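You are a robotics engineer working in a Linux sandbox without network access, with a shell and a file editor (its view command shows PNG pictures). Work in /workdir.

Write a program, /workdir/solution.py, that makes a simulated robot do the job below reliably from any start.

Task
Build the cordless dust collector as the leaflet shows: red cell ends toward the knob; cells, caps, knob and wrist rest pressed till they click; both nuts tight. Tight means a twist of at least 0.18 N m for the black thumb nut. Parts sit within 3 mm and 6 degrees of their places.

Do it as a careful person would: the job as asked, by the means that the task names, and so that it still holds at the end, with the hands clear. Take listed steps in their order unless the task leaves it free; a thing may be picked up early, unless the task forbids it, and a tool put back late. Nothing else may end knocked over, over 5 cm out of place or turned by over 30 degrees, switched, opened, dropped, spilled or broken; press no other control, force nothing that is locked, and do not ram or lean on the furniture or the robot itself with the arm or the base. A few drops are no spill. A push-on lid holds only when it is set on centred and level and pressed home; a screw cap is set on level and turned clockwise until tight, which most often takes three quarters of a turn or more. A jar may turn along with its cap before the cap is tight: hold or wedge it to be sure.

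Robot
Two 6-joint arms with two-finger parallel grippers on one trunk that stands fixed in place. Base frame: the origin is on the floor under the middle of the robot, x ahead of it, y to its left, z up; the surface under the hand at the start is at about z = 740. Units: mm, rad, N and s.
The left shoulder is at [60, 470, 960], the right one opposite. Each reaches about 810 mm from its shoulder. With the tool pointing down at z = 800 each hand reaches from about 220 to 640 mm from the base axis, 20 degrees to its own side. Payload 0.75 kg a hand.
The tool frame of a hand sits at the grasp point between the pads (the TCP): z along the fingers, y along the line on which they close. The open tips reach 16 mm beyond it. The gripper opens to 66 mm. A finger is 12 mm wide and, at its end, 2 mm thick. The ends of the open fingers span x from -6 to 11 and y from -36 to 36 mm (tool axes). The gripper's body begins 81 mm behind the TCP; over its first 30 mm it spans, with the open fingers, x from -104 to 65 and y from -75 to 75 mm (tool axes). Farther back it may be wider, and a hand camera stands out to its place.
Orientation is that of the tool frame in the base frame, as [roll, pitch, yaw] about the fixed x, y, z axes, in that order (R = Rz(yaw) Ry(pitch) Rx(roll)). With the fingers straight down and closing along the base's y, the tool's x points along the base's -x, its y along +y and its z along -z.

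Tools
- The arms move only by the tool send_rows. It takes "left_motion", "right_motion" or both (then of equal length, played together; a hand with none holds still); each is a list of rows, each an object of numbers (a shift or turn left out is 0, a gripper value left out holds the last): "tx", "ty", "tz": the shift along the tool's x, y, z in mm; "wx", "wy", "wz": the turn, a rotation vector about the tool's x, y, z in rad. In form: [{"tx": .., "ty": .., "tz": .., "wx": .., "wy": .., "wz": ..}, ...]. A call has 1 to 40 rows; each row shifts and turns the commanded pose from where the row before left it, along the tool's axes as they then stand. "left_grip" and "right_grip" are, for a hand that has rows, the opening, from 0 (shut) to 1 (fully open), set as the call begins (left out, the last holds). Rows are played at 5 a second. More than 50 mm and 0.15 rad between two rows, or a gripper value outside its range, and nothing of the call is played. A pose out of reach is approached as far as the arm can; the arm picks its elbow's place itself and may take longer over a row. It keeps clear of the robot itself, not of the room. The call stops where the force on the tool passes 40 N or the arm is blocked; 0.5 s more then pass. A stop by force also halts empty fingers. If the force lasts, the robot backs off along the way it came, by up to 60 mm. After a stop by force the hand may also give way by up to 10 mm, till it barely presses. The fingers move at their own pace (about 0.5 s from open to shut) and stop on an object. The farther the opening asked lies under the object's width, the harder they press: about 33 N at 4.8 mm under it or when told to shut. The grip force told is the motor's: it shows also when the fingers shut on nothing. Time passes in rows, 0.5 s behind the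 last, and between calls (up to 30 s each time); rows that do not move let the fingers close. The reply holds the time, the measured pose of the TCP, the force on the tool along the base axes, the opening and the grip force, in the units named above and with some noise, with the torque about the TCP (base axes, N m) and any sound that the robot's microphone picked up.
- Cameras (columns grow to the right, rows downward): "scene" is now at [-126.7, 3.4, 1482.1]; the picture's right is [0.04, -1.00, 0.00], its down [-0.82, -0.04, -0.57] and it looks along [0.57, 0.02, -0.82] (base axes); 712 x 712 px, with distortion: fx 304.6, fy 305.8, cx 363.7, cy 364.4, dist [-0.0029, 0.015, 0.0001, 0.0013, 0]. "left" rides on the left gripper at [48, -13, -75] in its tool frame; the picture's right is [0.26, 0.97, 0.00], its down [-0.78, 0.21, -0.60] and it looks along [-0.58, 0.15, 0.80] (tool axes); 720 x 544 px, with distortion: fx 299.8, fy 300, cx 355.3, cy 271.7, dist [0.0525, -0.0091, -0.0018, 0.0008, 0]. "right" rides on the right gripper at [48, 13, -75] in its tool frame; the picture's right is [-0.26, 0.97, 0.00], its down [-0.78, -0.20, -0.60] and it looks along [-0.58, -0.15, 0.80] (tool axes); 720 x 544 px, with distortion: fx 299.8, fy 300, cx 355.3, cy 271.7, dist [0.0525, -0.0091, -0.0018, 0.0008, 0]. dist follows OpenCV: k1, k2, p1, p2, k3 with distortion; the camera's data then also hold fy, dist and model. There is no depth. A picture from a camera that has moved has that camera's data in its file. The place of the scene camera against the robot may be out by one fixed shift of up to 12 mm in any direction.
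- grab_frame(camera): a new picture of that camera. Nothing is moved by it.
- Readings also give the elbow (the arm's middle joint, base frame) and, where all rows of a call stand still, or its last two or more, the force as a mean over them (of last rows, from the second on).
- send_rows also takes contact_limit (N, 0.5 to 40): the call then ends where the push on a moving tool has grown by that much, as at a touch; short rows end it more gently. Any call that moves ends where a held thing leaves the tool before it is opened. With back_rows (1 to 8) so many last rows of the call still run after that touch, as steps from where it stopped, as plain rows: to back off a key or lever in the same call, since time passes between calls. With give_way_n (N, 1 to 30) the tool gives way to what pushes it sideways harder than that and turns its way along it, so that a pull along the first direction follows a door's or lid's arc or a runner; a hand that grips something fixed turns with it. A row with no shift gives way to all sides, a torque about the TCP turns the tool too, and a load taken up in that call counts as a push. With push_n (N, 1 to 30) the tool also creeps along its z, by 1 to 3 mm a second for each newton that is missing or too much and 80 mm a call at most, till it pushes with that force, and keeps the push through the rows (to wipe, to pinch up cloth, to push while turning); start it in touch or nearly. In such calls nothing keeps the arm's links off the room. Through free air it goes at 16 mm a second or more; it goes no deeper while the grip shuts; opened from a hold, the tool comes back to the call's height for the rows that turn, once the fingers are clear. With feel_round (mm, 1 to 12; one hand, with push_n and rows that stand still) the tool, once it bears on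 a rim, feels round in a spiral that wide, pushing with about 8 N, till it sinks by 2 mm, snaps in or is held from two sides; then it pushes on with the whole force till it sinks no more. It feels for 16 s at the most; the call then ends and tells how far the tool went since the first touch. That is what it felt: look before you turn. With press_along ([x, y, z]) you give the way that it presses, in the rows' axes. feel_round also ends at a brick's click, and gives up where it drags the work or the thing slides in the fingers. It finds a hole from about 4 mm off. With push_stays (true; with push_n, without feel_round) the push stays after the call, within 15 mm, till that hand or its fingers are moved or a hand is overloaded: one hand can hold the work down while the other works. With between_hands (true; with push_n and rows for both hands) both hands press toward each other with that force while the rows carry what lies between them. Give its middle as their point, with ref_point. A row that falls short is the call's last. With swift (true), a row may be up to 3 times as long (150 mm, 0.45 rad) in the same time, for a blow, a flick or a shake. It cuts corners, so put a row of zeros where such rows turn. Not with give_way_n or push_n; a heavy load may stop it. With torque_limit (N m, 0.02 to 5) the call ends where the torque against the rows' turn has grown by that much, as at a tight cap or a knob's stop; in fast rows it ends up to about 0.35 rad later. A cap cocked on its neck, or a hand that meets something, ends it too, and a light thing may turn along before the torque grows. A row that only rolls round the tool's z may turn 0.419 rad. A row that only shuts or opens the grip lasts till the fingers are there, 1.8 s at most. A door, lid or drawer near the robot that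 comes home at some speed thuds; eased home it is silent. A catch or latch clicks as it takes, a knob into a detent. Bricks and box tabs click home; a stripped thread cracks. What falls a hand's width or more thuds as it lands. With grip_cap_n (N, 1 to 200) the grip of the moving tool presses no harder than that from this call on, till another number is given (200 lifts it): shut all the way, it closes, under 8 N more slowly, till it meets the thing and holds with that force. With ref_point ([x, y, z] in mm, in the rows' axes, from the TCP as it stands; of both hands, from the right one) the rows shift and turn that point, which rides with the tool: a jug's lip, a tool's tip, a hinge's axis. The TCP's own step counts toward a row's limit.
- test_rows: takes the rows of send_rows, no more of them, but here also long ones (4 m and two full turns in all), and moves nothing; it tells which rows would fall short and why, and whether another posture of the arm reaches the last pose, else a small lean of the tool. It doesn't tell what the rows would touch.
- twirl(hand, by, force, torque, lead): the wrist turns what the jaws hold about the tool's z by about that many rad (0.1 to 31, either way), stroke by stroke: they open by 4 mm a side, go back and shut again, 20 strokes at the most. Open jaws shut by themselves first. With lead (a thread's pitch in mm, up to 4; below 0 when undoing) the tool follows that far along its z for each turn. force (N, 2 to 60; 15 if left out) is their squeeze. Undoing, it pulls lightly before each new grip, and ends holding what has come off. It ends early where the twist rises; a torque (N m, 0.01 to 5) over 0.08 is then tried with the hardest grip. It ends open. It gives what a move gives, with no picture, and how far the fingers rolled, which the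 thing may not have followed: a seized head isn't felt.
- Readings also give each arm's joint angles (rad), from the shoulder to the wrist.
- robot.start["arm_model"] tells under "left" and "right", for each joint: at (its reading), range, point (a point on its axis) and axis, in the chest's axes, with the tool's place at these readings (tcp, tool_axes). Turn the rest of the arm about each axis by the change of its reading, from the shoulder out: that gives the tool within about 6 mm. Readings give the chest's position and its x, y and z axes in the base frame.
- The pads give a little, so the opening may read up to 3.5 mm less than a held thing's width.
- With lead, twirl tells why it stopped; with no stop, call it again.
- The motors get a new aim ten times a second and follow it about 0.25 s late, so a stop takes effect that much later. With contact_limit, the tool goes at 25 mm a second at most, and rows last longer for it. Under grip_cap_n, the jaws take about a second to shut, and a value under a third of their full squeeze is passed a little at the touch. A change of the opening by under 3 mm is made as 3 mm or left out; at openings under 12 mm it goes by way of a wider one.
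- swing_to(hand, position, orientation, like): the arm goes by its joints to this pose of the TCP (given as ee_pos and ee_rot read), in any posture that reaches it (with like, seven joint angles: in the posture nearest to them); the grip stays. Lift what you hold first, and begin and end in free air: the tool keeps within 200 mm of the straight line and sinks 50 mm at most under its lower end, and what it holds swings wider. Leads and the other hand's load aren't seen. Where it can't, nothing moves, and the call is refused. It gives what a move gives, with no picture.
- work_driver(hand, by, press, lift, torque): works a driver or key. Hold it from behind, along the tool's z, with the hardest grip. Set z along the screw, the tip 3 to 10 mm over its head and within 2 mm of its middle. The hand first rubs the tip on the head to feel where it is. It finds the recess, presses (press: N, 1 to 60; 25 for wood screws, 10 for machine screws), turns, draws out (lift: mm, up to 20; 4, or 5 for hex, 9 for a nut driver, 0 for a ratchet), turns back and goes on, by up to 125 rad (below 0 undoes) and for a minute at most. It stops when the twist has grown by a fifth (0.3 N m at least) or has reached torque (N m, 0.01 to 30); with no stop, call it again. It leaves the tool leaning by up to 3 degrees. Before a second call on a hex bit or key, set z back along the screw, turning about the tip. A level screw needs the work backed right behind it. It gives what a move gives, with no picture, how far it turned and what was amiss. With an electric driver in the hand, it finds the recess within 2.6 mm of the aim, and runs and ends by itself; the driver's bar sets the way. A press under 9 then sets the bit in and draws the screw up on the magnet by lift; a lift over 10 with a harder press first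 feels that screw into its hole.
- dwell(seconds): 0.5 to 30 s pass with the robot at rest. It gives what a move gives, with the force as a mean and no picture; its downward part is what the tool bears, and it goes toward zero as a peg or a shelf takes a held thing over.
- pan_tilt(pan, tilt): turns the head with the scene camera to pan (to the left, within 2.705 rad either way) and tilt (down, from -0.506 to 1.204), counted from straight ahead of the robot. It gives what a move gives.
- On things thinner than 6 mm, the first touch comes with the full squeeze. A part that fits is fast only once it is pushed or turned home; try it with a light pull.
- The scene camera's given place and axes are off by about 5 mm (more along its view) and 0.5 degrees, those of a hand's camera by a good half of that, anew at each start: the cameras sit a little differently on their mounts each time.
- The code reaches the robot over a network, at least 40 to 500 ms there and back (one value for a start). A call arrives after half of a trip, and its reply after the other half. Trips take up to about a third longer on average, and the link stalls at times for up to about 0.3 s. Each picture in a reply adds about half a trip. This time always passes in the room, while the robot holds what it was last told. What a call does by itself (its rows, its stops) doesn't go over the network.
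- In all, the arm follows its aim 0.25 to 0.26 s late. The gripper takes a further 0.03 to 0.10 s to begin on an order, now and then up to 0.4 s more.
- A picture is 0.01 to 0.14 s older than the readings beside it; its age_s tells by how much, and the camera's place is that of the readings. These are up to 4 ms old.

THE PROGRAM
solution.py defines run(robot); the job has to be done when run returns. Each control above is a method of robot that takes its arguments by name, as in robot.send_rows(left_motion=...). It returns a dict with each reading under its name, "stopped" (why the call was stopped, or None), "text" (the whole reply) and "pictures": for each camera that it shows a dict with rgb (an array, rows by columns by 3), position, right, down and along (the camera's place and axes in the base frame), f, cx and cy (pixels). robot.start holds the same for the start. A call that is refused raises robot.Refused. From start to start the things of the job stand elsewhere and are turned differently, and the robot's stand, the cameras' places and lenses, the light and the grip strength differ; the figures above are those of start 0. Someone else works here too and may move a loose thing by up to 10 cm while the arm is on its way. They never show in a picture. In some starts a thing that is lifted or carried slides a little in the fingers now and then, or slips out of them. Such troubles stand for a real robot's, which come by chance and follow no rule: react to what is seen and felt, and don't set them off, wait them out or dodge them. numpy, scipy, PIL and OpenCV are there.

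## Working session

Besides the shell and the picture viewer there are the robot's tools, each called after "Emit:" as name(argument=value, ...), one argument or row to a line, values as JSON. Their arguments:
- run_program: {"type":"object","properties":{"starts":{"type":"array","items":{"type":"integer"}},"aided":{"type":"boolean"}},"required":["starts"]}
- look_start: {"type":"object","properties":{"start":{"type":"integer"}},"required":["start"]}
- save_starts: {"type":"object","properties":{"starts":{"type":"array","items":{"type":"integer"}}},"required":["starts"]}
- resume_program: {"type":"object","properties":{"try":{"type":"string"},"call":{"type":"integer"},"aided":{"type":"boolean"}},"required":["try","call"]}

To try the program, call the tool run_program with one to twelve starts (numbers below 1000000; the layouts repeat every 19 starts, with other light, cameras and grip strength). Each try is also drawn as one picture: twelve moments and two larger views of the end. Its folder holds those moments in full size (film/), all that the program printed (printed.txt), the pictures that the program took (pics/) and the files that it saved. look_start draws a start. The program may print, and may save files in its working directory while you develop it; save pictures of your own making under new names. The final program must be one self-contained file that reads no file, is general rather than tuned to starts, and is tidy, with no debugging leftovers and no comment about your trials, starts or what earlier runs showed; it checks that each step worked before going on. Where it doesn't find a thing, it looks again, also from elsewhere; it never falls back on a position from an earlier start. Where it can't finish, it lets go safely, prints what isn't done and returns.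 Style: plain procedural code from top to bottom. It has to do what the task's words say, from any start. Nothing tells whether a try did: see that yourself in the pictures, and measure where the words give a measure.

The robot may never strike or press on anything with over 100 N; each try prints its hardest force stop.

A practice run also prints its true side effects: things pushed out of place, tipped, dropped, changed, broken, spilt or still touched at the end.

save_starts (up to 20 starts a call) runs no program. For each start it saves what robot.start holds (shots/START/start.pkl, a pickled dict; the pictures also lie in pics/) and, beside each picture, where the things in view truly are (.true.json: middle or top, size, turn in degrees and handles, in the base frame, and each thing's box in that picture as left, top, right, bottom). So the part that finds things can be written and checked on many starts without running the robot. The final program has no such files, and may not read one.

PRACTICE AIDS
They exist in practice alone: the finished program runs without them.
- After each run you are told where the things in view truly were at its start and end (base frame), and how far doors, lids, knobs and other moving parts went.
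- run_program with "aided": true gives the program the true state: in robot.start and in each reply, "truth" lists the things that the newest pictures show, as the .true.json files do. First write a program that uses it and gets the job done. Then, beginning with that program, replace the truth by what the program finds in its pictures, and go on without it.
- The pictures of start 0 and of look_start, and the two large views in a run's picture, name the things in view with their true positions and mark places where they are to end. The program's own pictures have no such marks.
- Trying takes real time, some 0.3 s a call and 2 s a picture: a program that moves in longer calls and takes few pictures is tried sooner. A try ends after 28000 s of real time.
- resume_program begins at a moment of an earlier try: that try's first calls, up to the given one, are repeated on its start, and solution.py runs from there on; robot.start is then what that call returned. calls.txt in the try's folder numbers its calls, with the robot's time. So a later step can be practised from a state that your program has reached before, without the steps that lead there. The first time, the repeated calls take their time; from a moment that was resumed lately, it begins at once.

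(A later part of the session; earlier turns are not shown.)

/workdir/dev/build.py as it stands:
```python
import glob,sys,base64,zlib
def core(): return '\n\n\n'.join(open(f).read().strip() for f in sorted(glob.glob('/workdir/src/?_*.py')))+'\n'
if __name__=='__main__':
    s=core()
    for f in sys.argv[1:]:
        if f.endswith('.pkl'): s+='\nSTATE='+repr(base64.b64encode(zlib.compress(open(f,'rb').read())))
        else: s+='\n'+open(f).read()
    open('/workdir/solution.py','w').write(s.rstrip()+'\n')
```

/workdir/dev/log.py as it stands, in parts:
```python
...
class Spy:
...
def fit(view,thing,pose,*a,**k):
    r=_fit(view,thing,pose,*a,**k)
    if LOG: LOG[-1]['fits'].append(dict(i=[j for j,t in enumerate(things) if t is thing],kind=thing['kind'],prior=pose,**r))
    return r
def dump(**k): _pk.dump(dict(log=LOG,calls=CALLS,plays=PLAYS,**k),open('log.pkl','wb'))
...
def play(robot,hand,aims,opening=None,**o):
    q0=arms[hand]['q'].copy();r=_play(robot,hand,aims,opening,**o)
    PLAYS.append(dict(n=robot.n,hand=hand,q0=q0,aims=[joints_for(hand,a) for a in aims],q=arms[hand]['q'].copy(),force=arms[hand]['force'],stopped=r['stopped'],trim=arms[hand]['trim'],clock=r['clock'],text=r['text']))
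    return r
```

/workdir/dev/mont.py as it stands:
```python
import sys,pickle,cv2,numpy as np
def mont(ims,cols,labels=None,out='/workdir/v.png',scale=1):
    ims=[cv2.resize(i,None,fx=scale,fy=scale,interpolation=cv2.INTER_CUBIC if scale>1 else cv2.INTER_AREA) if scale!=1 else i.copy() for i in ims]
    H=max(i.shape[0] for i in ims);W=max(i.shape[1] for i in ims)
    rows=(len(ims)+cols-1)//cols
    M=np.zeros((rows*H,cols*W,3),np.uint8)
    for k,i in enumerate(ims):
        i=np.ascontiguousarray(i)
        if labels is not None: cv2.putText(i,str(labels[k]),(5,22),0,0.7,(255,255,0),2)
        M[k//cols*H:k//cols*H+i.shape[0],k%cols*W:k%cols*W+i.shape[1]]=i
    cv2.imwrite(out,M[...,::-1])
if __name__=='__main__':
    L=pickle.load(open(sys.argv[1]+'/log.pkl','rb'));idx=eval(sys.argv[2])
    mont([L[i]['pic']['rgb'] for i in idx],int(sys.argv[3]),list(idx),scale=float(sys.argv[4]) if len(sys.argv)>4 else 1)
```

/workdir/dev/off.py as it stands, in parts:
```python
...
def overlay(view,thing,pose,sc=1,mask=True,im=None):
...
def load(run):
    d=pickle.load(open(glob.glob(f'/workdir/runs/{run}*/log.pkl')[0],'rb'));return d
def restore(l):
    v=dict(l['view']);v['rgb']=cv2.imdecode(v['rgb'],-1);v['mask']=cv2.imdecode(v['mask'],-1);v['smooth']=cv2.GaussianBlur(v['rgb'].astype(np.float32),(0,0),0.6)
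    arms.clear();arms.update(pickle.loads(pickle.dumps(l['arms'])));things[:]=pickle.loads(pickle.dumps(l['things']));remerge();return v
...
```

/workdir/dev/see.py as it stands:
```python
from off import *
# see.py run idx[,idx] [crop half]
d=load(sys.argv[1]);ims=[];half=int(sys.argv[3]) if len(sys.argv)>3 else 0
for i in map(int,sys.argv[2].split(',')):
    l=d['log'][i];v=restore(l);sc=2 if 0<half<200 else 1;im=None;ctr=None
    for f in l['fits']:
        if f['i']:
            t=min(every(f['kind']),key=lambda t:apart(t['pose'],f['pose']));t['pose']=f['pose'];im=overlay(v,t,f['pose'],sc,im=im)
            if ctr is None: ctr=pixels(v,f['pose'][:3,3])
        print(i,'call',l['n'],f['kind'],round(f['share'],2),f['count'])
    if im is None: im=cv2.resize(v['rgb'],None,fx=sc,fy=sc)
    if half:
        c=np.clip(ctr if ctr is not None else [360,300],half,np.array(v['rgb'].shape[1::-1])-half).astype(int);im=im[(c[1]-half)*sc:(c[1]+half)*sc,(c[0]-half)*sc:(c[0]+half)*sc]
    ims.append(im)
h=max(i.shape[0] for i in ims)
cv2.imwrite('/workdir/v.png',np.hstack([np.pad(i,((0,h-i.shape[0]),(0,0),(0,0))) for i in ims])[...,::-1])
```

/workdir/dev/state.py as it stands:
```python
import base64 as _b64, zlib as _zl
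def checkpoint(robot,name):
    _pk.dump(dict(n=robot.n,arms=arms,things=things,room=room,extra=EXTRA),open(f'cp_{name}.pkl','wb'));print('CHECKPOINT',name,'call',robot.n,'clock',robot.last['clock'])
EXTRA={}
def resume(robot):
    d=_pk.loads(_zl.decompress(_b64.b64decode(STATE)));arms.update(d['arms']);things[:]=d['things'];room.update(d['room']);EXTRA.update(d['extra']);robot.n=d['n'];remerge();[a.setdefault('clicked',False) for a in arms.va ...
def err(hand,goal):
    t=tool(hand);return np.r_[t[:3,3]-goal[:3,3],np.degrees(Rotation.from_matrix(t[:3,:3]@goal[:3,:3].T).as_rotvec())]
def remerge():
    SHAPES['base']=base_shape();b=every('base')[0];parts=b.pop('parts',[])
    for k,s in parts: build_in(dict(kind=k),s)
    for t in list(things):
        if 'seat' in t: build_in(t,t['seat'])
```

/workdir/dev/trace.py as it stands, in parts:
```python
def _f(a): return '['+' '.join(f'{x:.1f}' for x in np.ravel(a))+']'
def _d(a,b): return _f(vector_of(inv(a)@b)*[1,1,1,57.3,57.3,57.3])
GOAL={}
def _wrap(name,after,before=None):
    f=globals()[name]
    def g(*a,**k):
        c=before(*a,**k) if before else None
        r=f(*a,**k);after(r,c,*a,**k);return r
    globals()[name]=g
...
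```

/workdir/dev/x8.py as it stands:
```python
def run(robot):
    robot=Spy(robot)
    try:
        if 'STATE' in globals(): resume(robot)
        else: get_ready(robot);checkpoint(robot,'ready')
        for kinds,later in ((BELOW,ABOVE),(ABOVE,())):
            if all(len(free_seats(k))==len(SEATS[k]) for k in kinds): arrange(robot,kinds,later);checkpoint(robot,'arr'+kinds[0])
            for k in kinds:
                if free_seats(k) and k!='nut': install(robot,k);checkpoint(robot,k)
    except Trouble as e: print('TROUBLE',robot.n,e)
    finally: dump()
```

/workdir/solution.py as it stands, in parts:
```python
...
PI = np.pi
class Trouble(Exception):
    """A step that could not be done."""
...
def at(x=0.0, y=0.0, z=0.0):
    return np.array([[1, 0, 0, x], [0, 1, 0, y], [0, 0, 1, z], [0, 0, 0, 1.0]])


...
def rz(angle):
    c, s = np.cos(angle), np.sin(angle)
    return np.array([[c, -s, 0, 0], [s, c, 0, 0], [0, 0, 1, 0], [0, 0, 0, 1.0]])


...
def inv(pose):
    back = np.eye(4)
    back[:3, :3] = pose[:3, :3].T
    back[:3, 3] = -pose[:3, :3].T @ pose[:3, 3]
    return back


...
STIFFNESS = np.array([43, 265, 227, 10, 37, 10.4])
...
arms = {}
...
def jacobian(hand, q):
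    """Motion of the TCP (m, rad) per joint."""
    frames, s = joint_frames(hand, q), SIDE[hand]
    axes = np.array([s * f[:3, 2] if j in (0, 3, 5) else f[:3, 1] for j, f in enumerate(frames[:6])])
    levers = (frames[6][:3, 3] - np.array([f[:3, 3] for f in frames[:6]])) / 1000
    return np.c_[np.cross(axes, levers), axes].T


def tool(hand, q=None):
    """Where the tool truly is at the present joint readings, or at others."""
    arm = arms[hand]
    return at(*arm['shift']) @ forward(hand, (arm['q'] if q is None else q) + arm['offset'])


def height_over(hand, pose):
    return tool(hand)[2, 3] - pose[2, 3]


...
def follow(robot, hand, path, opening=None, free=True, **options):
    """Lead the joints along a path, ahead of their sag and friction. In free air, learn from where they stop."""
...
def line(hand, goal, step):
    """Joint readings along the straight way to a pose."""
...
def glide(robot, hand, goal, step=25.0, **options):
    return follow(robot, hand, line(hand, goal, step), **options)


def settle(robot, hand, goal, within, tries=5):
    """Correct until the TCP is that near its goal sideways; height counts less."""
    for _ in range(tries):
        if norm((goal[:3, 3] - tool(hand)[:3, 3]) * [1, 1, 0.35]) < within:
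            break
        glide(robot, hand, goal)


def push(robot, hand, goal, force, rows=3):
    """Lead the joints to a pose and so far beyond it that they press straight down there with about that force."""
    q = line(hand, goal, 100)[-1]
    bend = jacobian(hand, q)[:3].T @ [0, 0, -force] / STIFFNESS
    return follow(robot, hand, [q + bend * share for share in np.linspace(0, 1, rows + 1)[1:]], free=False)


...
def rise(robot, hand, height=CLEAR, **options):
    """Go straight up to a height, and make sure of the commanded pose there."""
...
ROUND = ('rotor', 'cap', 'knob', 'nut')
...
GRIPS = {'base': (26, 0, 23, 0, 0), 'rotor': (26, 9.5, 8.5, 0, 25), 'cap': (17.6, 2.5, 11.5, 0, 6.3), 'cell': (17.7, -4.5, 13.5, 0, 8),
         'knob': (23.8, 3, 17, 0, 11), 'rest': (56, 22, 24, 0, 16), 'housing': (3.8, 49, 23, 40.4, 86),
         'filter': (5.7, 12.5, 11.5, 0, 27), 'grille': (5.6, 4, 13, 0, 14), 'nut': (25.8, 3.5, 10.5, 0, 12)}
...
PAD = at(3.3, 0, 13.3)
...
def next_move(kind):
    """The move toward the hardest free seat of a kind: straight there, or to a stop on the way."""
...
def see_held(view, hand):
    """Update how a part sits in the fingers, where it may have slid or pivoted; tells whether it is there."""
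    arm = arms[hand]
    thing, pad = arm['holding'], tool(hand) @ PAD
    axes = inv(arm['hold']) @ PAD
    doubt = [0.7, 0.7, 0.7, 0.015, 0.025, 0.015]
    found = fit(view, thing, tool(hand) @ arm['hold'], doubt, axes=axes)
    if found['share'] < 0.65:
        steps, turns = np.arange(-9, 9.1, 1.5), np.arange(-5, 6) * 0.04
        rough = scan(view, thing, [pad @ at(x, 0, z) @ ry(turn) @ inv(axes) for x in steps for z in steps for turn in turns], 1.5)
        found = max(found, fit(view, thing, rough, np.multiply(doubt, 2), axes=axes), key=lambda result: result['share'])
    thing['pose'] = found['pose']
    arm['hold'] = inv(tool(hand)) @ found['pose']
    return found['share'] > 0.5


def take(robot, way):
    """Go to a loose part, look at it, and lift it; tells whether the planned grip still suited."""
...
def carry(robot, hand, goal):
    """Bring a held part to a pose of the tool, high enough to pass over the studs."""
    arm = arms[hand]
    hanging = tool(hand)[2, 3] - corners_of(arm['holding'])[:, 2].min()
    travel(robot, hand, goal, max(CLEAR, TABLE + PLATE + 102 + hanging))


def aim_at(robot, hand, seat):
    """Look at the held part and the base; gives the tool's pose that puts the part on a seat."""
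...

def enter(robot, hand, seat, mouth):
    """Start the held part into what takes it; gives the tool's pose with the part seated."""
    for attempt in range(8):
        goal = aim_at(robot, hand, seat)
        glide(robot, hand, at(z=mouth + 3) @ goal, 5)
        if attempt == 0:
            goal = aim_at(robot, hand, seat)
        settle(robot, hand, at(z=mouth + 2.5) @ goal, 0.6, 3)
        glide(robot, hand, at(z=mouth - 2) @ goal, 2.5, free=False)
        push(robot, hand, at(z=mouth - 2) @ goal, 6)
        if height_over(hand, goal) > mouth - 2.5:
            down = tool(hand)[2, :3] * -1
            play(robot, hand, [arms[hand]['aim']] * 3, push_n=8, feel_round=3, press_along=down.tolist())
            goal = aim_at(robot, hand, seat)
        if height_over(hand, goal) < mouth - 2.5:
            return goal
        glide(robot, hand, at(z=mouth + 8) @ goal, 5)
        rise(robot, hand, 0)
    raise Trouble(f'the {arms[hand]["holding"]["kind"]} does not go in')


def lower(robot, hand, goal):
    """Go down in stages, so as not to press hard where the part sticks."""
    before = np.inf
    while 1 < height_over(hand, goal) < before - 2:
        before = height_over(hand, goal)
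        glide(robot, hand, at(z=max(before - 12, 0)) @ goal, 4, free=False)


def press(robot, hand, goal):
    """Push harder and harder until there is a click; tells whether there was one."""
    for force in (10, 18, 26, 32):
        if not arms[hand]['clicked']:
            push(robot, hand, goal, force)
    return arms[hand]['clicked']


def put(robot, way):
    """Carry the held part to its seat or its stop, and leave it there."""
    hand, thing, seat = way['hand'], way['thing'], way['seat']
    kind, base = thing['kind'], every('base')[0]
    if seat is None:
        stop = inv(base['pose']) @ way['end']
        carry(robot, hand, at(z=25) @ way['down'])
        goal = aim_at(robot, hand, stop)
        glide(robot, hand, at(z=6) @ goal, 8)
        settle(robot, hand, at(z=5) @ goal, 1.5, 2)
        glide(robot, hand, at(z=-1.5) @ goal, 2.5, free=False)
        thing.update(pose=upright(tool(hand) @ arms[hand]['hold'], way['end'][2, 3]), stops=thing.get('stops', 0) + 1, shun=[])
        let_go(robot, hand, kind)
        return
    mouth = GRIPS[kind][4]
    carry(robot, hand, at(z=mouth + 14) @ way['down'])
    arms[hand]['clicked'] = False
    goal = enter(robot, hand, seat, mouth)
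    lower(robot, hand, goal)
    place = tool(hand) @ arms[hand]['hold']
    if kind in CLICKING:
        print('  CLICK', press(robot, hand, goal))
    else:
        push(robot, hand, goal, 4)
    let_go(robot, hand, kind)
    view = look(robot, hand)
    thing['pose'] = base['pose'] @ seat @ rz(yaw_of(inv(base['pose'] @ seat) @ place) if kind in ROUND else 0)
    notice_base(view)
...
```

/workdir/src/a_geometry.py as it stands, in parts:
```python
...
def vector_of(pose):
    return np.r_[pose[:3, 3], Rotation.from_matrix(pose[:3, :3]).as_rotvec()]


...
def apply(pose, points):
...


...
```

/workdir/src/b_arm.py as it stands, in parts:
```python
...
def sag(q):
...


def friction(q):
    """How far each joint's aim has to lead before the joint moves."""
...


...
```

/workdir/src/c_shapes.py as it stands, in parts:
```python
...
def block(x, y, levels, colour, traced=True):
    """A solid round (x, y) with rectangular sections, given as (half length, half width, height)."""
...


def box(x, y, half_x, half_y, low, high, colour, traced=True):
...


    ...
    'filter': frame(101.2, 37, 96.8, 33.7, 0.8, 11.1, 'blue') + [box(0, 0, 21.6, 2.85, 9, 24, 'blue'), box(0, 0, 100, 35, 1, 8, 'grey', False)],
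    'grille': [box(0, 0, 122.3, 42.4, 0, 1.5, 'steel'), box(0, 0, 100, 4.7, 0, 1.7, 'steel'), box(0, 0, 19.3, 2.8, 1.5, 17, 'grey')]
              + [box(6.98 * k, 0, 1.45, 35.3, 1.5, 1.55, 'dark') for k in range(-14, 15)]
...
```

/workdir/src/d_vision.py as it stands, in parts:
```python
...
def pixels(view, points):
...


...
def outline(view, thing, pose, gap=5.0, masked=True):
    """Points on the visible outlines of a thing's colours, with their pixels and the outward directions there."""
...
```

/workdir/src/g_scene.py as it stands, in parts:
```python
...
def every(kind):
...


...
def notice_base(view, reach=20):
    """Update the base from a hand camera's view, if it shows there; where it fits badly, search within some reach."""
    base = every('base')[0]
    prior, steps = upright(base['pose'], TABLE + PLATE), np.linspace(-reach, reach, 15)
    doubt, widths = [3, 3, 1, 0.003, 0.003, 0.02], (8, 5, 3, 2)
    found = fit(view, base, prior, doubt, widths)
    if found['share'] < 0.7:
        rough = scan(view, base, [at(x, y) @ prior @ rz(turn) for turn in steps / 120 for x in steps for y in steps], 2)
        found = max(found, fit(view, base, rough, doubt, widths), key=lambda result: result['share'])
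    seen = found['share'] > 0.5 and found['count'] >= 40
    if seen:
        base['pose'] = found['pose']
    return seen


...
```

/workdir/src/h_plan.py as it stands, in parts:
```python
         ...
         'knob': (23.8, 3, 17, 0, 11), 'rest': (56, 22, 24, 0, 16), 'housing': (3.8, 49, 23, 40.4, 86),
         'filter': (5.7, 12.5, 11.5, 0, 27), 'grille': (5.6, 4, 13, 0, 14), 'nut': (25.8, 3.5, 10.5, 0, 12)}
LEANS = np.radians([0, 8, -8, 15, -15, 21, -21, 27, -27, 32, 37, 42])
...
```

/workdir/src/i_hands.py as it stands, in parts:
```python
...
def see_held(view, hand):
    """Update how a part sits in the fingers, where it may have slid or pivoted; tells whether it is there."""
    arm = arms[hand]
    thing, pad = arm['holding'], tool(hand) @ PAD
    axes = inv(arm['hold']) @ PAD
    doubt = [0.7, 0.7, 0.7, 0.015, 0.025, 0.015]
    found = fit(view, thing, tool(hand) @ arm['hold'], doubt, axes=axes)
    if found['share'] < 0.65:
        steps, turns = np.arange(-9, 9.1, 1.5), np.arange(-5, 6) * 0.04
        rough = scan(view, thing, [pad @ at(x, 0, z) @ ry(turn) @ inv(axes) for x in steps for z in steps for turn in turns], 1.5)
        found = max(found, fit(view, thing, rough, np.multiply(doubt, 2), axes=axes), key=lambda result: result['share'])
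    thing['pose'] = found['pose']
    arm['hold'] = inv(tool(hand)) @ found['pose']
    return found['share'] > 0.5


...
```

View /workdir/v.png

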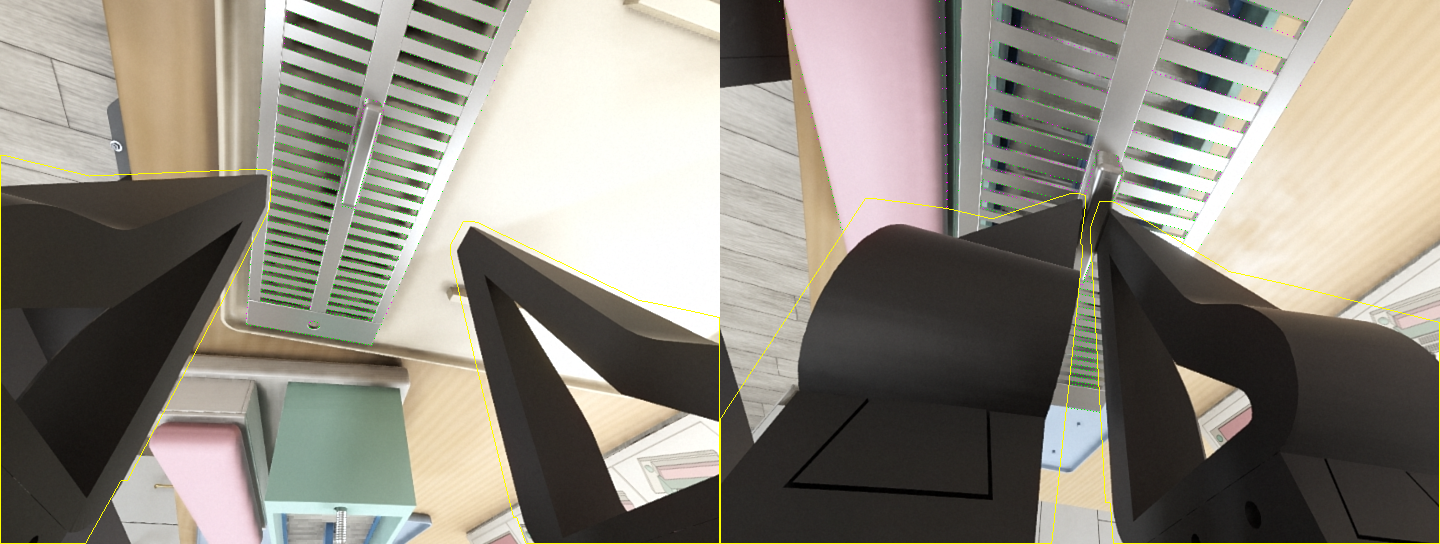

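```bash
cd /workdir; cat > dev/ed.py <<'E'
def sub(p,a,b):
    s=open(p).read();assert s.count(a)>=1,(p,a);open(p,'w').write(s.replace(a,b))
def cut(p,a,b,new):
    s=open(p).read();i=s.index(a);j=s.index(b,i) if b else len(s);open(p,'w').write(s[:i]+new+s[j:])
import glob
A,B,C,D,E,F,G,H,I,J=[glob.glob(f'/workdir/src/{c}_*.py')[0] for c in 'abcdefghij']
E
cd dev; python3 - <<'E'
from ed import *
sub(C,"box(0, 0, 19.3, 2.8, 1.5, 17, 'grey')","block(0, 0, [(20, 4, 1.5), (20, 4, 15.5), (18.5, 2.5, 17)], 'grey')")
sub(H,"'grille': (5.6, 4, 13, 0, 14)","'grille': (8, 4, 13, 0, 14)")
sub(G,'''    """Update the base from a hand camera's view, if it shows there; where it fits badly, search within some reach."""''','''    """Update the base from a hand camera's view, searching within some reach; false if the view speaks against it."""''')
sub(G,'''    found = fit(view, base, prior, doubt, widths)
    if found['share'] < 0.7:''','''    if len(outline(view, base, prior)['points']) < 70:
        base['pose'] = fit(view, base, prior, np.divide(doubt, 4), (3, 2))['pose']
        return True
    found = fit(view, base, prior, doubt, widths)
    if found['share'] < 0.7:''')
sub(G,"seen = found['share'] > 0.5 and found['count'] >= 40","seen = found['share'] > 0.5")
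sub(I,"return found['share'] > 0.5","return found['share'] > 0.4")
E
cat > t32.py <<'E'
from off import *
d=load('023');ims=[]
for i in (-3,-2,-1):
    l=d['log'][i];v=restore(l);t=every('grille')[0];f=l['fits'][0];t['pose']=f['pose']
    im=overlay(v,t,f['pose'],3);c=pixels(v,apply(f['pose'],[0,0,8])).astype(int);ims.append(im[(c[1]-90)*3:(c[1]+70)*3,(c[0]-70)*3:(c[0]+70)*3])
cv2.imwrite('/workdir/v.png',np.hstack(ims)[...,::-1])
E
python3 t32.py; cd ..;python3 dev/build.py dev/log.py dev/state.py dev/trace.py runs/023_start0/cp_filter.pkl dev/x8.py
```

```text
(no output)
```

View /workdir/v.png

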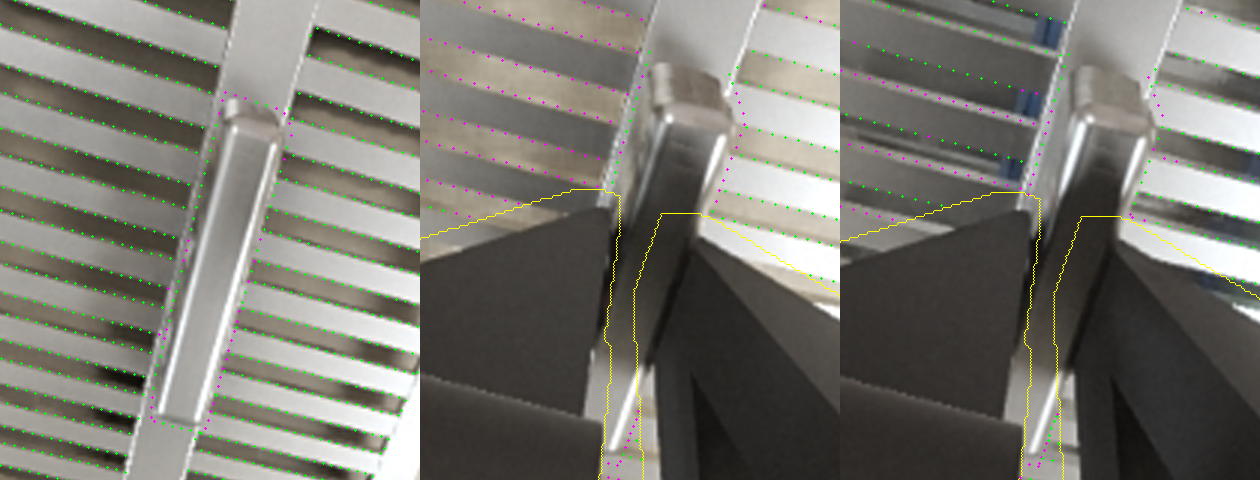

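Emit:
resume_program(
  try="023_start0",
  call=485,
)

```text
start 0: the program ran to its end; ended at 703 s after 22 calls; force stops 0; side effects: none; picture: runs/024_start0/film.png
truly, at the start (base frame, mm): collector base middle [431.0, 62.0, 793.0], turned -88.0 degrees; fan rotor middle [539.0, -160.0, 753.0], turned -90.0 degrees; fan rotor middle [538.0, -248.0, 753.0], turned -90.0 degrees; fan rotor middle [538.0, -336.0, 753.0], turned -90.0 degrees; fan housing middle [543.0, 372.0, 780.0], turned -88.0 degrees; pleated filter middle [431.0, 368.0, 764.0], turned -88.0 degrees; collector grille middle [323.0, 365.0, 760.0], turned -88.0 degrees; rotor cap middle [464.0, -140.0, 751.0], turned -90.0 degrees; rotor cap middle [464.0, -183.0, 751.0], turned -90.0 degrees; rotor cap middle [464.0, -226.0, 751.0], turned -90.0 degrees; battery cell middle [392.0, -160.0, 757.0], turned -90.0 degrees; battery cell middle [392.0, -248.0, 757.0], turned -90.0 degrees; battery cell middle [459.0, -413.0, 749.0], turned 8.0 degrees; black thumb nut middle [366.0, -366.0, 751.0], turned -24.0 degrees; black thumb nut middle [463.0, -313.0, 751.0], turned -90.0 degrees; wrist rest middle [303.0, -247.0, 767.0], turned -90.0 degrees
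truly, at the end (base frame, mm): collector base middle [348.0, 57.0, 793.0], turned -80.0 degrees; fan housing middle [384.0, 81.0, 796.0], turned -80.0 degrees; pleated filter middle [383.0, 79.0, 818.0], turned -80.0 degrees; collector grille middle [387.0, 83.0, 848.0], turned -79.0 degrees; black thumb nut middle [364.0, -366.0, 751.0], turned -24.0 degrees; black thumb nut middle [462.0, -314.0, 751.0], turned -90.0 degrees; wrist rest middle [292.0, 65.0, 783.0], turned -80.0 degrees; speed knob middle [317.0, -77.0, 771.0], turned -82.0 degrees; beige collector part tray middle [431.0, 368.0, 746.0], turned -88.0 degrees; blue collector part tray middle [420.0, -248.0, 749.0], turned -90.0 degrees; dust collector leaflet middle [771.0, 28.0, 873.0], turned -89.0 degrees
PLAN grille cost 0.1 left lean 0 [326.0 362.0] -> [-18.0 40.0]
 grasp 492 [-0.2 0.8 1.3 -0.0 0.0 0.2] 7.3
  held 0.55/412 [0.2 0.2 0.1 -1.0 -0.1 0.4]
  base 0.59/23 [-0.0 0.0 0.5 -0.4 -0.0 -0.0]
  base 0.66/25 [-0.0 0.1 -0.1 0.0 0.0 0.1]
  push 6 501 [2.0 0.8 13.3] -> [1.7 2.9 9.2] F [-2.9 2.1 5.8]
  push 4 503 [2.2 1.9 8.8] -> [2.3 1.6 8.7] F [-7.3 9.0 15.4]
  base 0.66/45 [-0.0 0.2 0.1 -0.0 -0.0 0.0]
  seated 0.54 473 [-1.0 1.7 6.4 -2.4 2.4 0.7]
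CHECKPOINT grille call 507 clock 702.4
```

```bash
cd /workdir/dev; python3 - <<'E'
from ed import *
sub(C,"block(0, 0, [(20, 4, 1.5), (20, 4, 15.5), (18.5, 2.5, 17)], 'grey')","block(0, 0, [(19.5, 2.9, 1.5), (19.5, 2.9, 16), (18.5, 1.9, 17)], 'grey')")
E
cat > t33.py <<'E'
from off import *
np.set_printoptions(precision=1,linewidth=200)
for run,lo,hi in (('024',496,502),('023',441,446),('023',472,478),('023',412,418),('022',385,391)):
    d=load(run);print(run)
    for p in d['plays']:
        if lo<=p['n']<=hi:
            a=p['aims'][-1];q0,q=p['q0'],p['q']
            print(p['n'],len(p['aims']),'lead0',(a+sag(q0)-q0)*1e3,'moved',(q-q0)*1e3,'left',(a+sag(q)-q)*1e3,'trim',p['trim']*1e3)
    print('fric',friction(q)*1e3,'q',q.round(2))
E
python3 t33.py
```

```text
024
496 14 lead0 [ 494.3  670.8 -993.6   -8.7  309.   646. ] moved [ 497.5  669.3 -986.    -8.1  304.8  641. ] left [-3.2 13.3 -7.6 -0.5  4.2  5. ] trim [-8.7 -7.4 -2.5  1.6  5.4  0.2]
498 2 lead0 [-19.8  37.1 -31.8  31.3   0.5 -27.8] moved [-10.2  25.6 -11.2  32.2  -4.6 -25.1] left [ -9.6  11.8 -20.6  -0.9   5.1  -2.7] trim [ -8.7  -3.1 -10.1   1.6   6.9   0.2]
500 3 lead0 [  3.1  14.3   8.1 -24.2 -15.2  23.1] moved [  1.5   1.6  10.5 -12.5 -19.5  13.7] left [  1.6  12.7  -2.4 -11.7   4.3   9.5] trim [ -7.4  -2.3 -11.9  -2.3   8.1   2.3]
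501 3 lead0 [ -1.4  24.2   5.1 -17.4   7.8   3. ] moved [ 1.   4.8  6.  -8.7 -1.8  3.8] left [-2.4 19.5 -0.9 -8.6  9.6 -0.9] trim [ -7.4  -2.3 -11.9  -2.3   8.1   2.3]
502 3 lead0 [  0.6  23.3   6.5   5.1 -24.1  -7.7] moved [ 0.3  0.6  0.3  0.7 -6.2 -2.2] left [  0.3  22.7   6.2   4.4 -17.9  -5.5] trim [ -7.4  -2.3 -11.9  -2.3   8.1   2.3]
fric [ 3.  13.7  7.5  4.   3.8  6.5] q [ 0.8  0.6  1.3  0.1  1.2 -0.5]
023
442 2 lead0 [  6.2  16.3   5.7 -14.  -21.3  20.6] moved [  2.8  10.8   4.3  -9.3 -22.   13.2] left [ 3.4  5.7  1.4 -4.8  0.7  7.4] trim [  0.6 -10.2  -7.    2.8   4.8   6.4]
444 1 lead0 [ 0.8  7.4  3.5 -9.1 -1.7 -7.7] moved [ 0.6  2.3  1.2 -7.2  0.2 -5.5] left [ 0.2  5.1  2.3 -1.9 -1.9 -2.1] trim [ 0.5 -8.4 -6.4  0.6  4.6  3.1]
445 3 lead0 [ -0.6   9.7  11.5   4.8 -16.    8.1] moved [ -0.2   2.2  13.    4.6 -20.    4.9] left [-0.4  7.6 -1.5  0.2  4.1  3.3] trim [ 0.5 -8.  -5.7  1.5  3.1  3.9]
446 3 lead0 [ 0.2 18.6  6.2 -9.7  8.   0.3] moved [ 0.8 10.4  2.3 -3.   1.4 -4.4] left [-0.6  8.3  3.8 -6.6  6.6  4.7] trim [ 0.5 -8.  -5.7  1.5  3.1  3.9]
fric [ 3.  13.   7.5  4.   3.8  6.5] q [ 0.9  0.5  1.3  0.   1.3 -0.4]
023
472 3 lead0 [  0.8  18.8  16.4  -1.7 -36.    2.9] moved [ -0.1   9.9  10.1   3.1 -31.1  -0.4] left [ 0.9  9.   6.3 -4.8 -4.8  3.4] trim [-6.4 -7.  -3.6  1.2  2.4 -0.3]
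474 1 lead0 [ 2.9 10.1  9.7 -7.3 -8.6  7.8] moved [-0.5  2.2  3.8  0.1 -5.9 -0.9] left [ 3.5  8.   6.  -7.4 -2.6  8.7] trim [-4.9 -5.6 -2.2  1.2  0.4 -0.3]
475 1 lead0 [ 5.  -7.7  3.5 -8.9  4.7 10.2] moved [ 1.5 -1.5  6.5 -5.4  2.3  5.4] left [ 3.5 -6.2 -2.9 -3.4  2.4  4.8] trim [-3.4 -5.7 -1.8 -0.3  0.8  1.2]
476 1 lead0 [  5.8   9.4 -15.1   4.5  -4.5 -10. ] moved [ 1.7  2.2 -3.4  5.4 -3.7 -7.3] left [  4.1   7.2 -11.7  -0.9  -0.8  -2.6] trim [-1.  -5.7 -1.8  0.2  0.8 -0.6]
477 2 lead0 [  5.4  12.4   7.5  -8.3 -10.8  13. ] moved [  5.4   0.6   6.2  -6.3 -12.7   9.2] left [-0.  11.8  1.3 -2.   1.9  3.8] trim [ 0.2 -6.1 -3.3  0.2  2.2  2.1]
478 3 lead0 [-3.  23.3  8.7 -6.7  5.6 -2.7] moved [-0.1 10.4 10.3 -5.1 -5.  -4.6] left [-2.9 13.  -1.5 -1.6 10.6  1.8] trim [ 0.2 -6.1 -3.3  0.2  2.2  2.1]
fric [ 3.  13.8  7.5  4.   3.8  6.5] q [ 0.9  0.6  1.3  0.   1.2 -0.5]
023
412 3 lead0 [  7.2  19.4  41.9   0.9 -47.1  10.8] moved [  0.5   8.   28.8   0.4 -40.2   2.8] left [ 6.6 11.4 13.1  0.5 -6.9  8. ] trim [-2.4 -3.3  7.9  3.3 -6.3  1.1]
414 1 lead0 [  7.3 -25.8  27.2   5.5 -15.2 -10.1] moved [  0.7  -8.2  16.3   2.3 -10.3  -8.2] left [  6.7 -17.7  10.8   3.2  -4.9  -1.9] trim [-0.9 -3.4  6.5  3.3 -4.4  1.3]
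415 1 lead0 [ 8.2  8.9 -6.1 -2.5  4.7 13. ] moved [ 2.7 -0.   0.1 -3.4  0.1  4. ] left [ 5.5  8.9 -6.2  0.8  4.6  9. ] trim [ 0.6 -3.   4.6  3.3 -2.4  3.3]
416 1 lead0 [ 6.7  9.1 -7.7  9.8  6.1 -2.9] moved [ 1.8 -0.4  1.2  2.8  4.7 -2.2] left [ 4.8  9.5 -8.9  7.   1.5 -0.7] trim [ 1.8 -3.   3.1  4.2 -0.9  2.8]
417 2 lead0 [  2.   19.1  -2.3   1.  -16.9   5. ] moved [  1.2   6.8   2.8  -4.4 -10.3   1.9] left [ 0.8 12.4 -5.2  5.5 -6.5  3.1] trim [ 1.8 -3.   0.4  3.5 -1.8  2.8]
418 3 lead0 [  0.7  25.5  12.8 -10.5   4.9   1.5] moved [  2.    8.9   6.6  -4.8 -10.6   3.4] left [-1.3 16.7  6.1 -5.7 15.5 -1.9] trim [ 1.8 -3.   0.4  3.5 -1.8  2.8]
fric [ 3.  15.   7.5  4.   3.8  6.5] q [ 1.1  0.9  1.   0.1  1.1 -0.6]
022
385 3 lead0 [  7.4  31.6  20.5 -11.9 -27.6  18.4] moved [ -0.7  22.5   6.1  -6.3 -24.   11.1] left [ 8.   9.4 14.3 -5.6 -3.6  7.3] trim [-4.4 -1.1  1.6  4.   2.  -3.5]
387 1 lead0 [ 11.1 -21.6  22.6 -14.1  -8.4  22.8] moved [ 3.  -2.2 10.5 -9.7 -7.9 10.4] left [  8.2 -19.4  12.1  -4.4  -0.5  12.4] trim [-2.9 -3.1  4.7  0.7  0.9 -0.9]
388 1 lead0 [ 13.  -21.    3.8  -5.1   8.5  16.5] moved [ 6.3 -1.5 -0.4 -0.9 10.3  7.1] left [  6.7 -19.5   4.3  -4.2  -1.8   9.5] trim [ 1.9 -4.7  4.7 -0.   2.3  3.2]
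389 1 lead0 [  7.8 -20.2   7.6  -0.9 -14.2   1.3] moved [  2.   -2.7  -0.8  -1.6 -10.3   2.8] left [  5.8 -17.5   8.4   0.7  -3.8  -1.6] trim [ 3.  -5.4  4.7 -0.1 -2.4  3. ]
390 3 lead0 [  2.4  19.4  14.2   3.1 -12.7  -6.2] moved [  0.3   6.1   5.9  -1.5 -15.9  -1.1] left [ 2.1 13.4  8.3  4.6  3.2 -5.1] trim [ 2.9 -4.4  4.7 -0.1 -1.   3. ]
391 3 lead0 [ 2.3 24.  15.6 -2.6  7.5  1.2] moved [ 0.8  2.7 -2.1 -0.3  7.  -0.9] left [ 1.5 21.3 17.7 -2.3  0.5  2.1] trim [ 2.9 -4.4  4.7 -0.1 -1.   3. ]
fric [ 3.  13.7  7.5  4.   3.8  6.5] q [ 1.   0.6  1.6  0.   0.9 -0.4]
```

```bash
cd /workdir/dev; python3 - <<'E'
from ed import *
sub(I,"doubt = [0.7, 0.7, 0.7, 0.015, 0.025, 0.015]","doubt = [0.7, 0.7, 0.7, 0.004, 0.025, 0.008]")
sub(B,'''def push(robot, hand, goal, force, rows=3):
    """Lead the joints to a pose and so far beyond it that they press straight down there with about that force."""
    q = line(hand, goal, 100)[-1]
    bend = jacobian(hand, q)[:3].T @ [0, 0, -force] / STIFFNESS
    return follow(robot, hand, [q + bend * share for share in np.linspace(0, 1, rows + 1)[1:]], free=False)
''','''def pressing(hand, pose, force):
    """Joint angles so far beyond a pose that the arm presses straight down there with about that force."""
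    q = line(hand, pose, 100)[-1]
    return q + jacobian(hand, q)[:3].T @ [0, 0, -force] / STIFFNESS


def push(robot, hand, goal, force):
    return follow(robot, hand, [pressing(hand, goal, force * share) for share in (1 / 3, 2 / 3, 1)], free=False)


def sway(robot, hand, goal, force, turn):
    """Press down and turn to and fro about the upright, so that the ends of a part pass over what takes them."""
    pad = at(*(goal @ PAD)[:3, 3])
    turns = turn * np.sin(np.linspace(0, 3 * PI, 25)) * np.minimum(np.linspace(0.4, 2, 25), 1)
    return follow(robot, hand, [pressing(hand, pad @ rz(angle) @ inv(pad) @ goal, force) for angle in turns], free=False)
''')
cut(I,'def enter','def press','''def lower(robot, hand, goal):
    """Go down in stages, so as not to press hard where the part sticks."""
    before = np.inf
    while 1 < height_over(hand, goal) < before - 2:
        before = height_over(hand, goal)
        glide(robot, hand, at(z=max(before - 12, 0)) @ goal, 4, free=False)


def enter(robot, hand, seat):
    """Work the held part into what takes it; gives the tool's pose with the part seated."""
    kind = arms[hand]['holding']['kind']
    mouth = GRIPS[kind][4]
    home = mouth - 2.5 if mouth < 10 else 3
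    for attempt in range(8):
        goal = aim_at(robot, hand, seat)
        glide(robot, hand, at(z=mouth + 4) @ goal, 5)
        if attempt == 0:
            goal = aim_at(robot, hand, seat)
        settle(robot, hand, at(z=mouth + 3) @ goal, 0.6, 3)
        glide(robot, hand, at(z=mouth - 2) @ goal, 2.5, free=False)
        push(robot, hand, at(z=mouth - 2) @ goal, 5)
        if height_over(hand, goal) > mouth - 2.5 and kind not in ROUND:
            sway(robot, hand, at(z=mouth - 2) @ goal, 4, 0.05)
        if height_over(hand, goal) > mouth - 2.5:
            down = tool(hand)[2, :3] * -1
            play(robot, hand, [arms[hand]['aim']] * 3, push_n=8, feel_round=3 + attempt % 3, press_along=down.tolist())
            goal = aim_at(robot, hand, seat)
        for turn in (0, 0.04, 0.06) if height_over(hand, goal) < mouth - 2.5 else ():
            if turn:
                sway(robot, hand, at(z=height_over(hand, goal) - 1) @ goal, 5, turn)
            lower(robot, hand, goal)
            if height_over(hand, goal) < home:
                return goal
        glide(robot, hand, at(z=mouth + 10) @ goal, 5, free=False)
        rise(robot, hand, 0)
    raise Trouble(f'the {kind} does not go in')


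''')
sub(I,'''    goal = enter(robot, hand, seat, mouth)
    lower(robot, hand, goal)
''','''    goal = enter(robot, hand, seat)
''')
open('trace.py','a').write('''_wrap('sway',lambda r,c,robot,h,g,f,t:print(f'  sway {t}',robot.n,_f(c),'->',_f(err(h,GOAL.get(h,g))),'F',_f(arms[h]['force'])),lambda robot,h,g,f,t:err(h,GOAL.get(h,g))[:3])
''')
E
cat > x10.py <<'E'
KIND='grille'
def run(robot):
    robot=Spy(robot)
    try:
        resume(robot)
        way=next_move(KIND);take(robot,way);hand=way['hand'];mouth=GRIPS[KIND][4]
        carry(robot,hand,at(z=mouth+14)@way['down'])
        for dx,dy,dt in ((0,0,0),(0,2.5,0),(0,-3,0),(0,0,.02),(2,0,0),(-2,1,0),(0,0,0)):
            print('OFFSET',dx,dy,dt)
            seat=way['seat']@at(dx,dy)@rz(dt);n=robot.n
            try: goal=enter(robot,hand,seat);print(' IN',robot.n-n,_f(err(hand,goal)),_d(every('base')[0]['pose']@way['seat'],tool(hand)@arms[hand]['hold']))
            except Trouble as e: print(e);continue
            g=tool(hand)
            for z in np.arange(8,mouth+20,8): glide(robot,hand,at(z=z)@g,4,free=False)
            rise(robot,hand,0)
    except Trouble as e: print('TROUBLE',robot.n,e)
    finally: dump()
E
cd ..;python3 dev/build.py dev/log.py dev/state.py dev/trace.py runs/023_start0/cp_filter.pkl dev/x10.py; sed -i 's/for attempt in range(8)/for attempt in range(2)/' solution.py
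```

```text
(no output)
```

Emit:
resume_program(
  try="023_start0",
  call=485,
)

```text
start 0: the program ran to its end; ended at 772 s after 67 calls; force stops 0; side effects: dust grille is still touched; picture: runs/025_start0/film.png
truly, at the start (base frame, mm): collector base middle [431.0, 62.0, 793.0], turned -88.0 degrees; fan rotor middle [539.0, -160.0, 753.0], turned -90.0 degrees; fan rotor middle [538.0, -248.0, 753.0], turned -90.0 degrees; fan rotor middle [538.0, -336.0, 753.0], turned -90.0 degrees; fan housing middle [543.0, 372.0, 780.0], turned -88.0 degrees; pleated filter middle [431.0, 368.0, 764.0], turned -88.0 degrees; collector grille middle [323.0, 365.0, 760.0], turned -88.0 degrees; rotor cap middle [464.0, -140.0, 751.0], turned -90.0 degrees; rotor cap middle [464.0, -183.0, 751.0], turned -90.0 degrees; rotor cap middle [464.0, -226.0, 751.0], turned -90.0 degrees; battery cell middle [392.0, -160.0, 757.0], turned -90.0 degrees; battery cell middle [392.0, -248.0, 757.0], turned -90.0 degrees; battery cell middle [459.0, -413.0, 749.0], turned 8.0 degrees; black thumb nut middle [366.0, -366.0, 751.0], turned -24.0 degrees; black thumb nut middle [463.0, -313.0, 751.0], turned -90.0 degrees; wrist rest middle [303.0, -247.0, 767.0], turned -90.0 degrees
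truly, at the end (base frame, mm): collector base middle [348.0, 57.0, 793.0], turned -80.0 degrees; fan housing middle [384.0, 81.0, 796.0], turned -80.0 degrees; pleated filter middle [383.0, 80.0, 818.0], turned -80.0 degrees; collector grille middle [381.0, 80.0, 859.0], turned -79.0 degrees; black thumb nut middle [364.0, -366.0, 751.0], turned -24.0 degrees; black thumb nut middle [462.0, -314.0, 751.0], turned -90.0 degrees; wrist rest middle [292.0, 65.0, 783.0], turned -80.0 degrees; speed knob middle [317.0, -77.0, 771.0], turned -82.0 degrees; beige collector part tray middle [431.0, 368.0, 746.0], turned -88.0 degrees; blue collector part tray middle [420.0, -248.0, 749.0], turned -90.0 degrees; dust collector leaflet middle [771.0, 28.0, 873.0], turned -89.0 degrees
PLAN grille cost 0.1 left lean 0 [326.0 362.0] -> [-18.0 40.0]
 grasp 493 [3.2 -1.3 0.1 -0.2 -0.5 -0.3] 7.3
  held 0.60/447 [0.1 -0.3 0.7 -0.3 -0.2 -0.0]
OFFSET 0 0 0
  base 0.59/23 [-0.0 0.1 0.4 -0.4 -0.0 -0.0]
  base 0.55/21 [0.0 -0.1 0.1 -0.0 0.0 0.0]
  push 5 505 [0.6 -1.3 16.1] -> [0.6 -1.3 16.2] F [2.5 -3.4 11.7]
  sway 0.05 506 [0.6 -1.3 16.2] -> [-0.3 -0.2 15.6 -0.0 -0.2 -0.3] F [-0.5 1.4 0.5]
  TEXT 507 the left : [0.8, 0.2, -13.6] | row 3 (left hand): sank
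  base 0.75/44 [-0.0 -0.1 -0.1 0.0 -0.0 0.0]
  at [1.0 0.3 1.2 -0.3 -0.0 -0.5]
 IN 12 [0.5 0.2 1.0 -0.1 -0.3 -0.1] [-0.1 0.6 1.0 -0.2 -0.4 179.9]
OFFSET 0 2.5 0
  base 0.58/22 [-0.0 0.2 0.1 -0.0 0.0 -0.0]
  base 0.58/22 [0.0 -0.1 0.0 -0.0 0.0 0.0]
  push 5 522 [0.3 -1.3 16.1] -> [0.3 -1.3 16.1] F [-0.1 -2.0 12.9]
  sway 0.05 523 [0.3 -1.3 16.1] -> [0.5 -0.3 15.7 -0.0 -0.2 0.4] F [-2.0 1.5 2.8]
  TEXT 524 the left : [-1.1, 1.7, -7.0] | row 3 (left hand): sank
  base 0.74/43 [-0.0 0.1 -0.2 0.0 -0.0 -0.0]
  sway 0.04 527 [-0.1 0.6 7.6] -> [-0.4 0.7 7.6 -0.2 -0.2 0.6] F [-3.6 4.3 3.4]
  sway 0.06 529 [0.0 0.4 7.5] -> [-0.5 0.7 7.4 -0.0 -0.3 0.4] F [-2.1 0.6 3.1]
  base 0.64/25 [-0.0 0.1 0.2 -0.0 0.0 -0.0]
  push 5 538 [-1.5 -0.5 12.8] -> [-2.1 -0.0 7.8] F [3.6 -6.0 9.3]
  sway 0.04 540 [-1.2 -1.3 6.8] -> [-2.6 -0.8 3.6 0.1 0.4 0.1] F [2.9 -3.3 0.4]
 IN 27 [-2.3 -1.2 0.3 -0.1 0.1 -0.2] [0.8 0.0 0.3 -0.2 0.2 179.8]
OFFSET 0 -3 0
  base 0.55/22 [-0.0 -0.2 -0.0 0.0 -0.0 -0.1]
  held 0.00/0 [-0.0 0.0 0.0 -0.0 0.0 -0.0]
the grille is not in the fingers
OFFSET 0 0 0.02
  held 0.00/0 [0.0 0.0 0.0 -0.0 0.0 -0.0]
the grille is not in the fingers
OFFSET 2 0 0
  held 0.00/0 [0.0 0.0 0.0 0.0 -0.0 0.0]
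the grille is not in the fingers
OFFSET -2 1 0
  held 0.00/0 [-0.0 -0.0 0.0 0.0 -0.0 0.0]
the grille is not in the fingers
OFFSET 0 0 0
  held 0.00/0 [-0.0 -0.0 0.0 -0.0 -0.0 0.0]
the grille is not in the fingers
```

```bash
cd /workdir/dev; python3 - <<'E'
from off import *
d=load('025')
for i,l in enumerate(d['log']):
    restore(l);h='left'
    print(i,l['n'],tool(h)[:3,3],[(f['kind'],round(float(f['share']),2),int(f['count'])) for f in l['fits']], vector_of(inv(tool(h))@l['fits'][0]['pose']), arms[h]['opening'])
E
python3 see.py 025 9,10 >/dev/null
```

```text
0 487 [327.28 354.65 816.9 ] [('grille', 0.97, 1175)] [ 9.43 -4.61 64.22 -3.13 -0.01  0.  ] 66.0
1 495 [326.13 359.6  798.92] [('grille', 0.6, 450), ('grille', 0.6, 447)] [ 4.79  0.12 20.72 -3.14  0.01  0.01] 7.3
2 498 [386.2   78.99 880.38] [('grille', 0.76, 562), ('base', 0.59, 23)] [ 4.78  0.11 21.16 -3.14  0.    0.  ] 7.3
3 500 [385.54  76.45 870.73] [('grille', 0.82, 615), ('base', 0.55, 21)] [ 4.73  0.18 21.26  3.14 -0.   -0.  ] 7.3
4 508 [386.43  75.58 854.52] [('grille', 0.86, 635), ('base', 0.75, 44)] [ 4.52  0.38 21.49  3.14 -0.    0.02] 7.3
5 515 [385.09  77.   883.57] [('grille', 0.75, 563), ('base', 0.58, 22)] [ 4.53 -0.03 21.41 -3.14 -0.01 -0.02] 7.3
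6 517 [387.64  74.73 869.54] [('grille', 0.79, 590), ('base', 0.58, 22)] [ 4.5   0.   21.36 -3.14 -0.01 -0.03] 7.3
7 525 [387.91  77.15 861.85] [('grille', 0.74, 548), ('base', 0.74, 43)] [ 3.73 -0.11 22.47 -3.14  0.01 -0.06] 7.3
8 533 [387.51  77.23 874.35] [('grille', 0.75, 392), ('base', 0.64, 25)] [ 3.81 -0.37 22.41  3.14 -0.02  0.1 ] 7.3
9 546 [386.14  74.95 884.28] [('grille', 0.73, 61), ('base', 0.55, 22)] [ 3.91 -0.39 22.68  3.14  0.01  0.07] 7.3
10 548 [382.73  74.4  872.04] [('grille', 0.0, 0), ('grille', 0.0, 0)] [ 3.91 -0.39 22.68  3.14  0.01  0.07] 7.3
11 549 [382.73  74.4  872.14] [('grille', 0.0, 0), ('grille', 0.0, 0)] [ 3.91 -0.39 22.68  3.14  0.01  0.07] 7.3
12 550 [382.63  74.4  872.14] [('grille', 0.0, 0), ('grille', 0.0, 0)] [ 3.91 -0.39 22.68  3.14  0.01  0.07] 7.3
13 551 [382.63  74.4  872.24] [('grille', 0.0, 0), ('grille', 0.0, 0)] [ 3.91 -0.39 22.68  3.14  0.01  0.07] 7.3
14 552 [382.53  74.4  872.24] [('grille', 0.0, 0), ('grille', 0.0, 0)] [ 3.91 -0.39 22.68  3.14  0.01  0.07] 7.3
```

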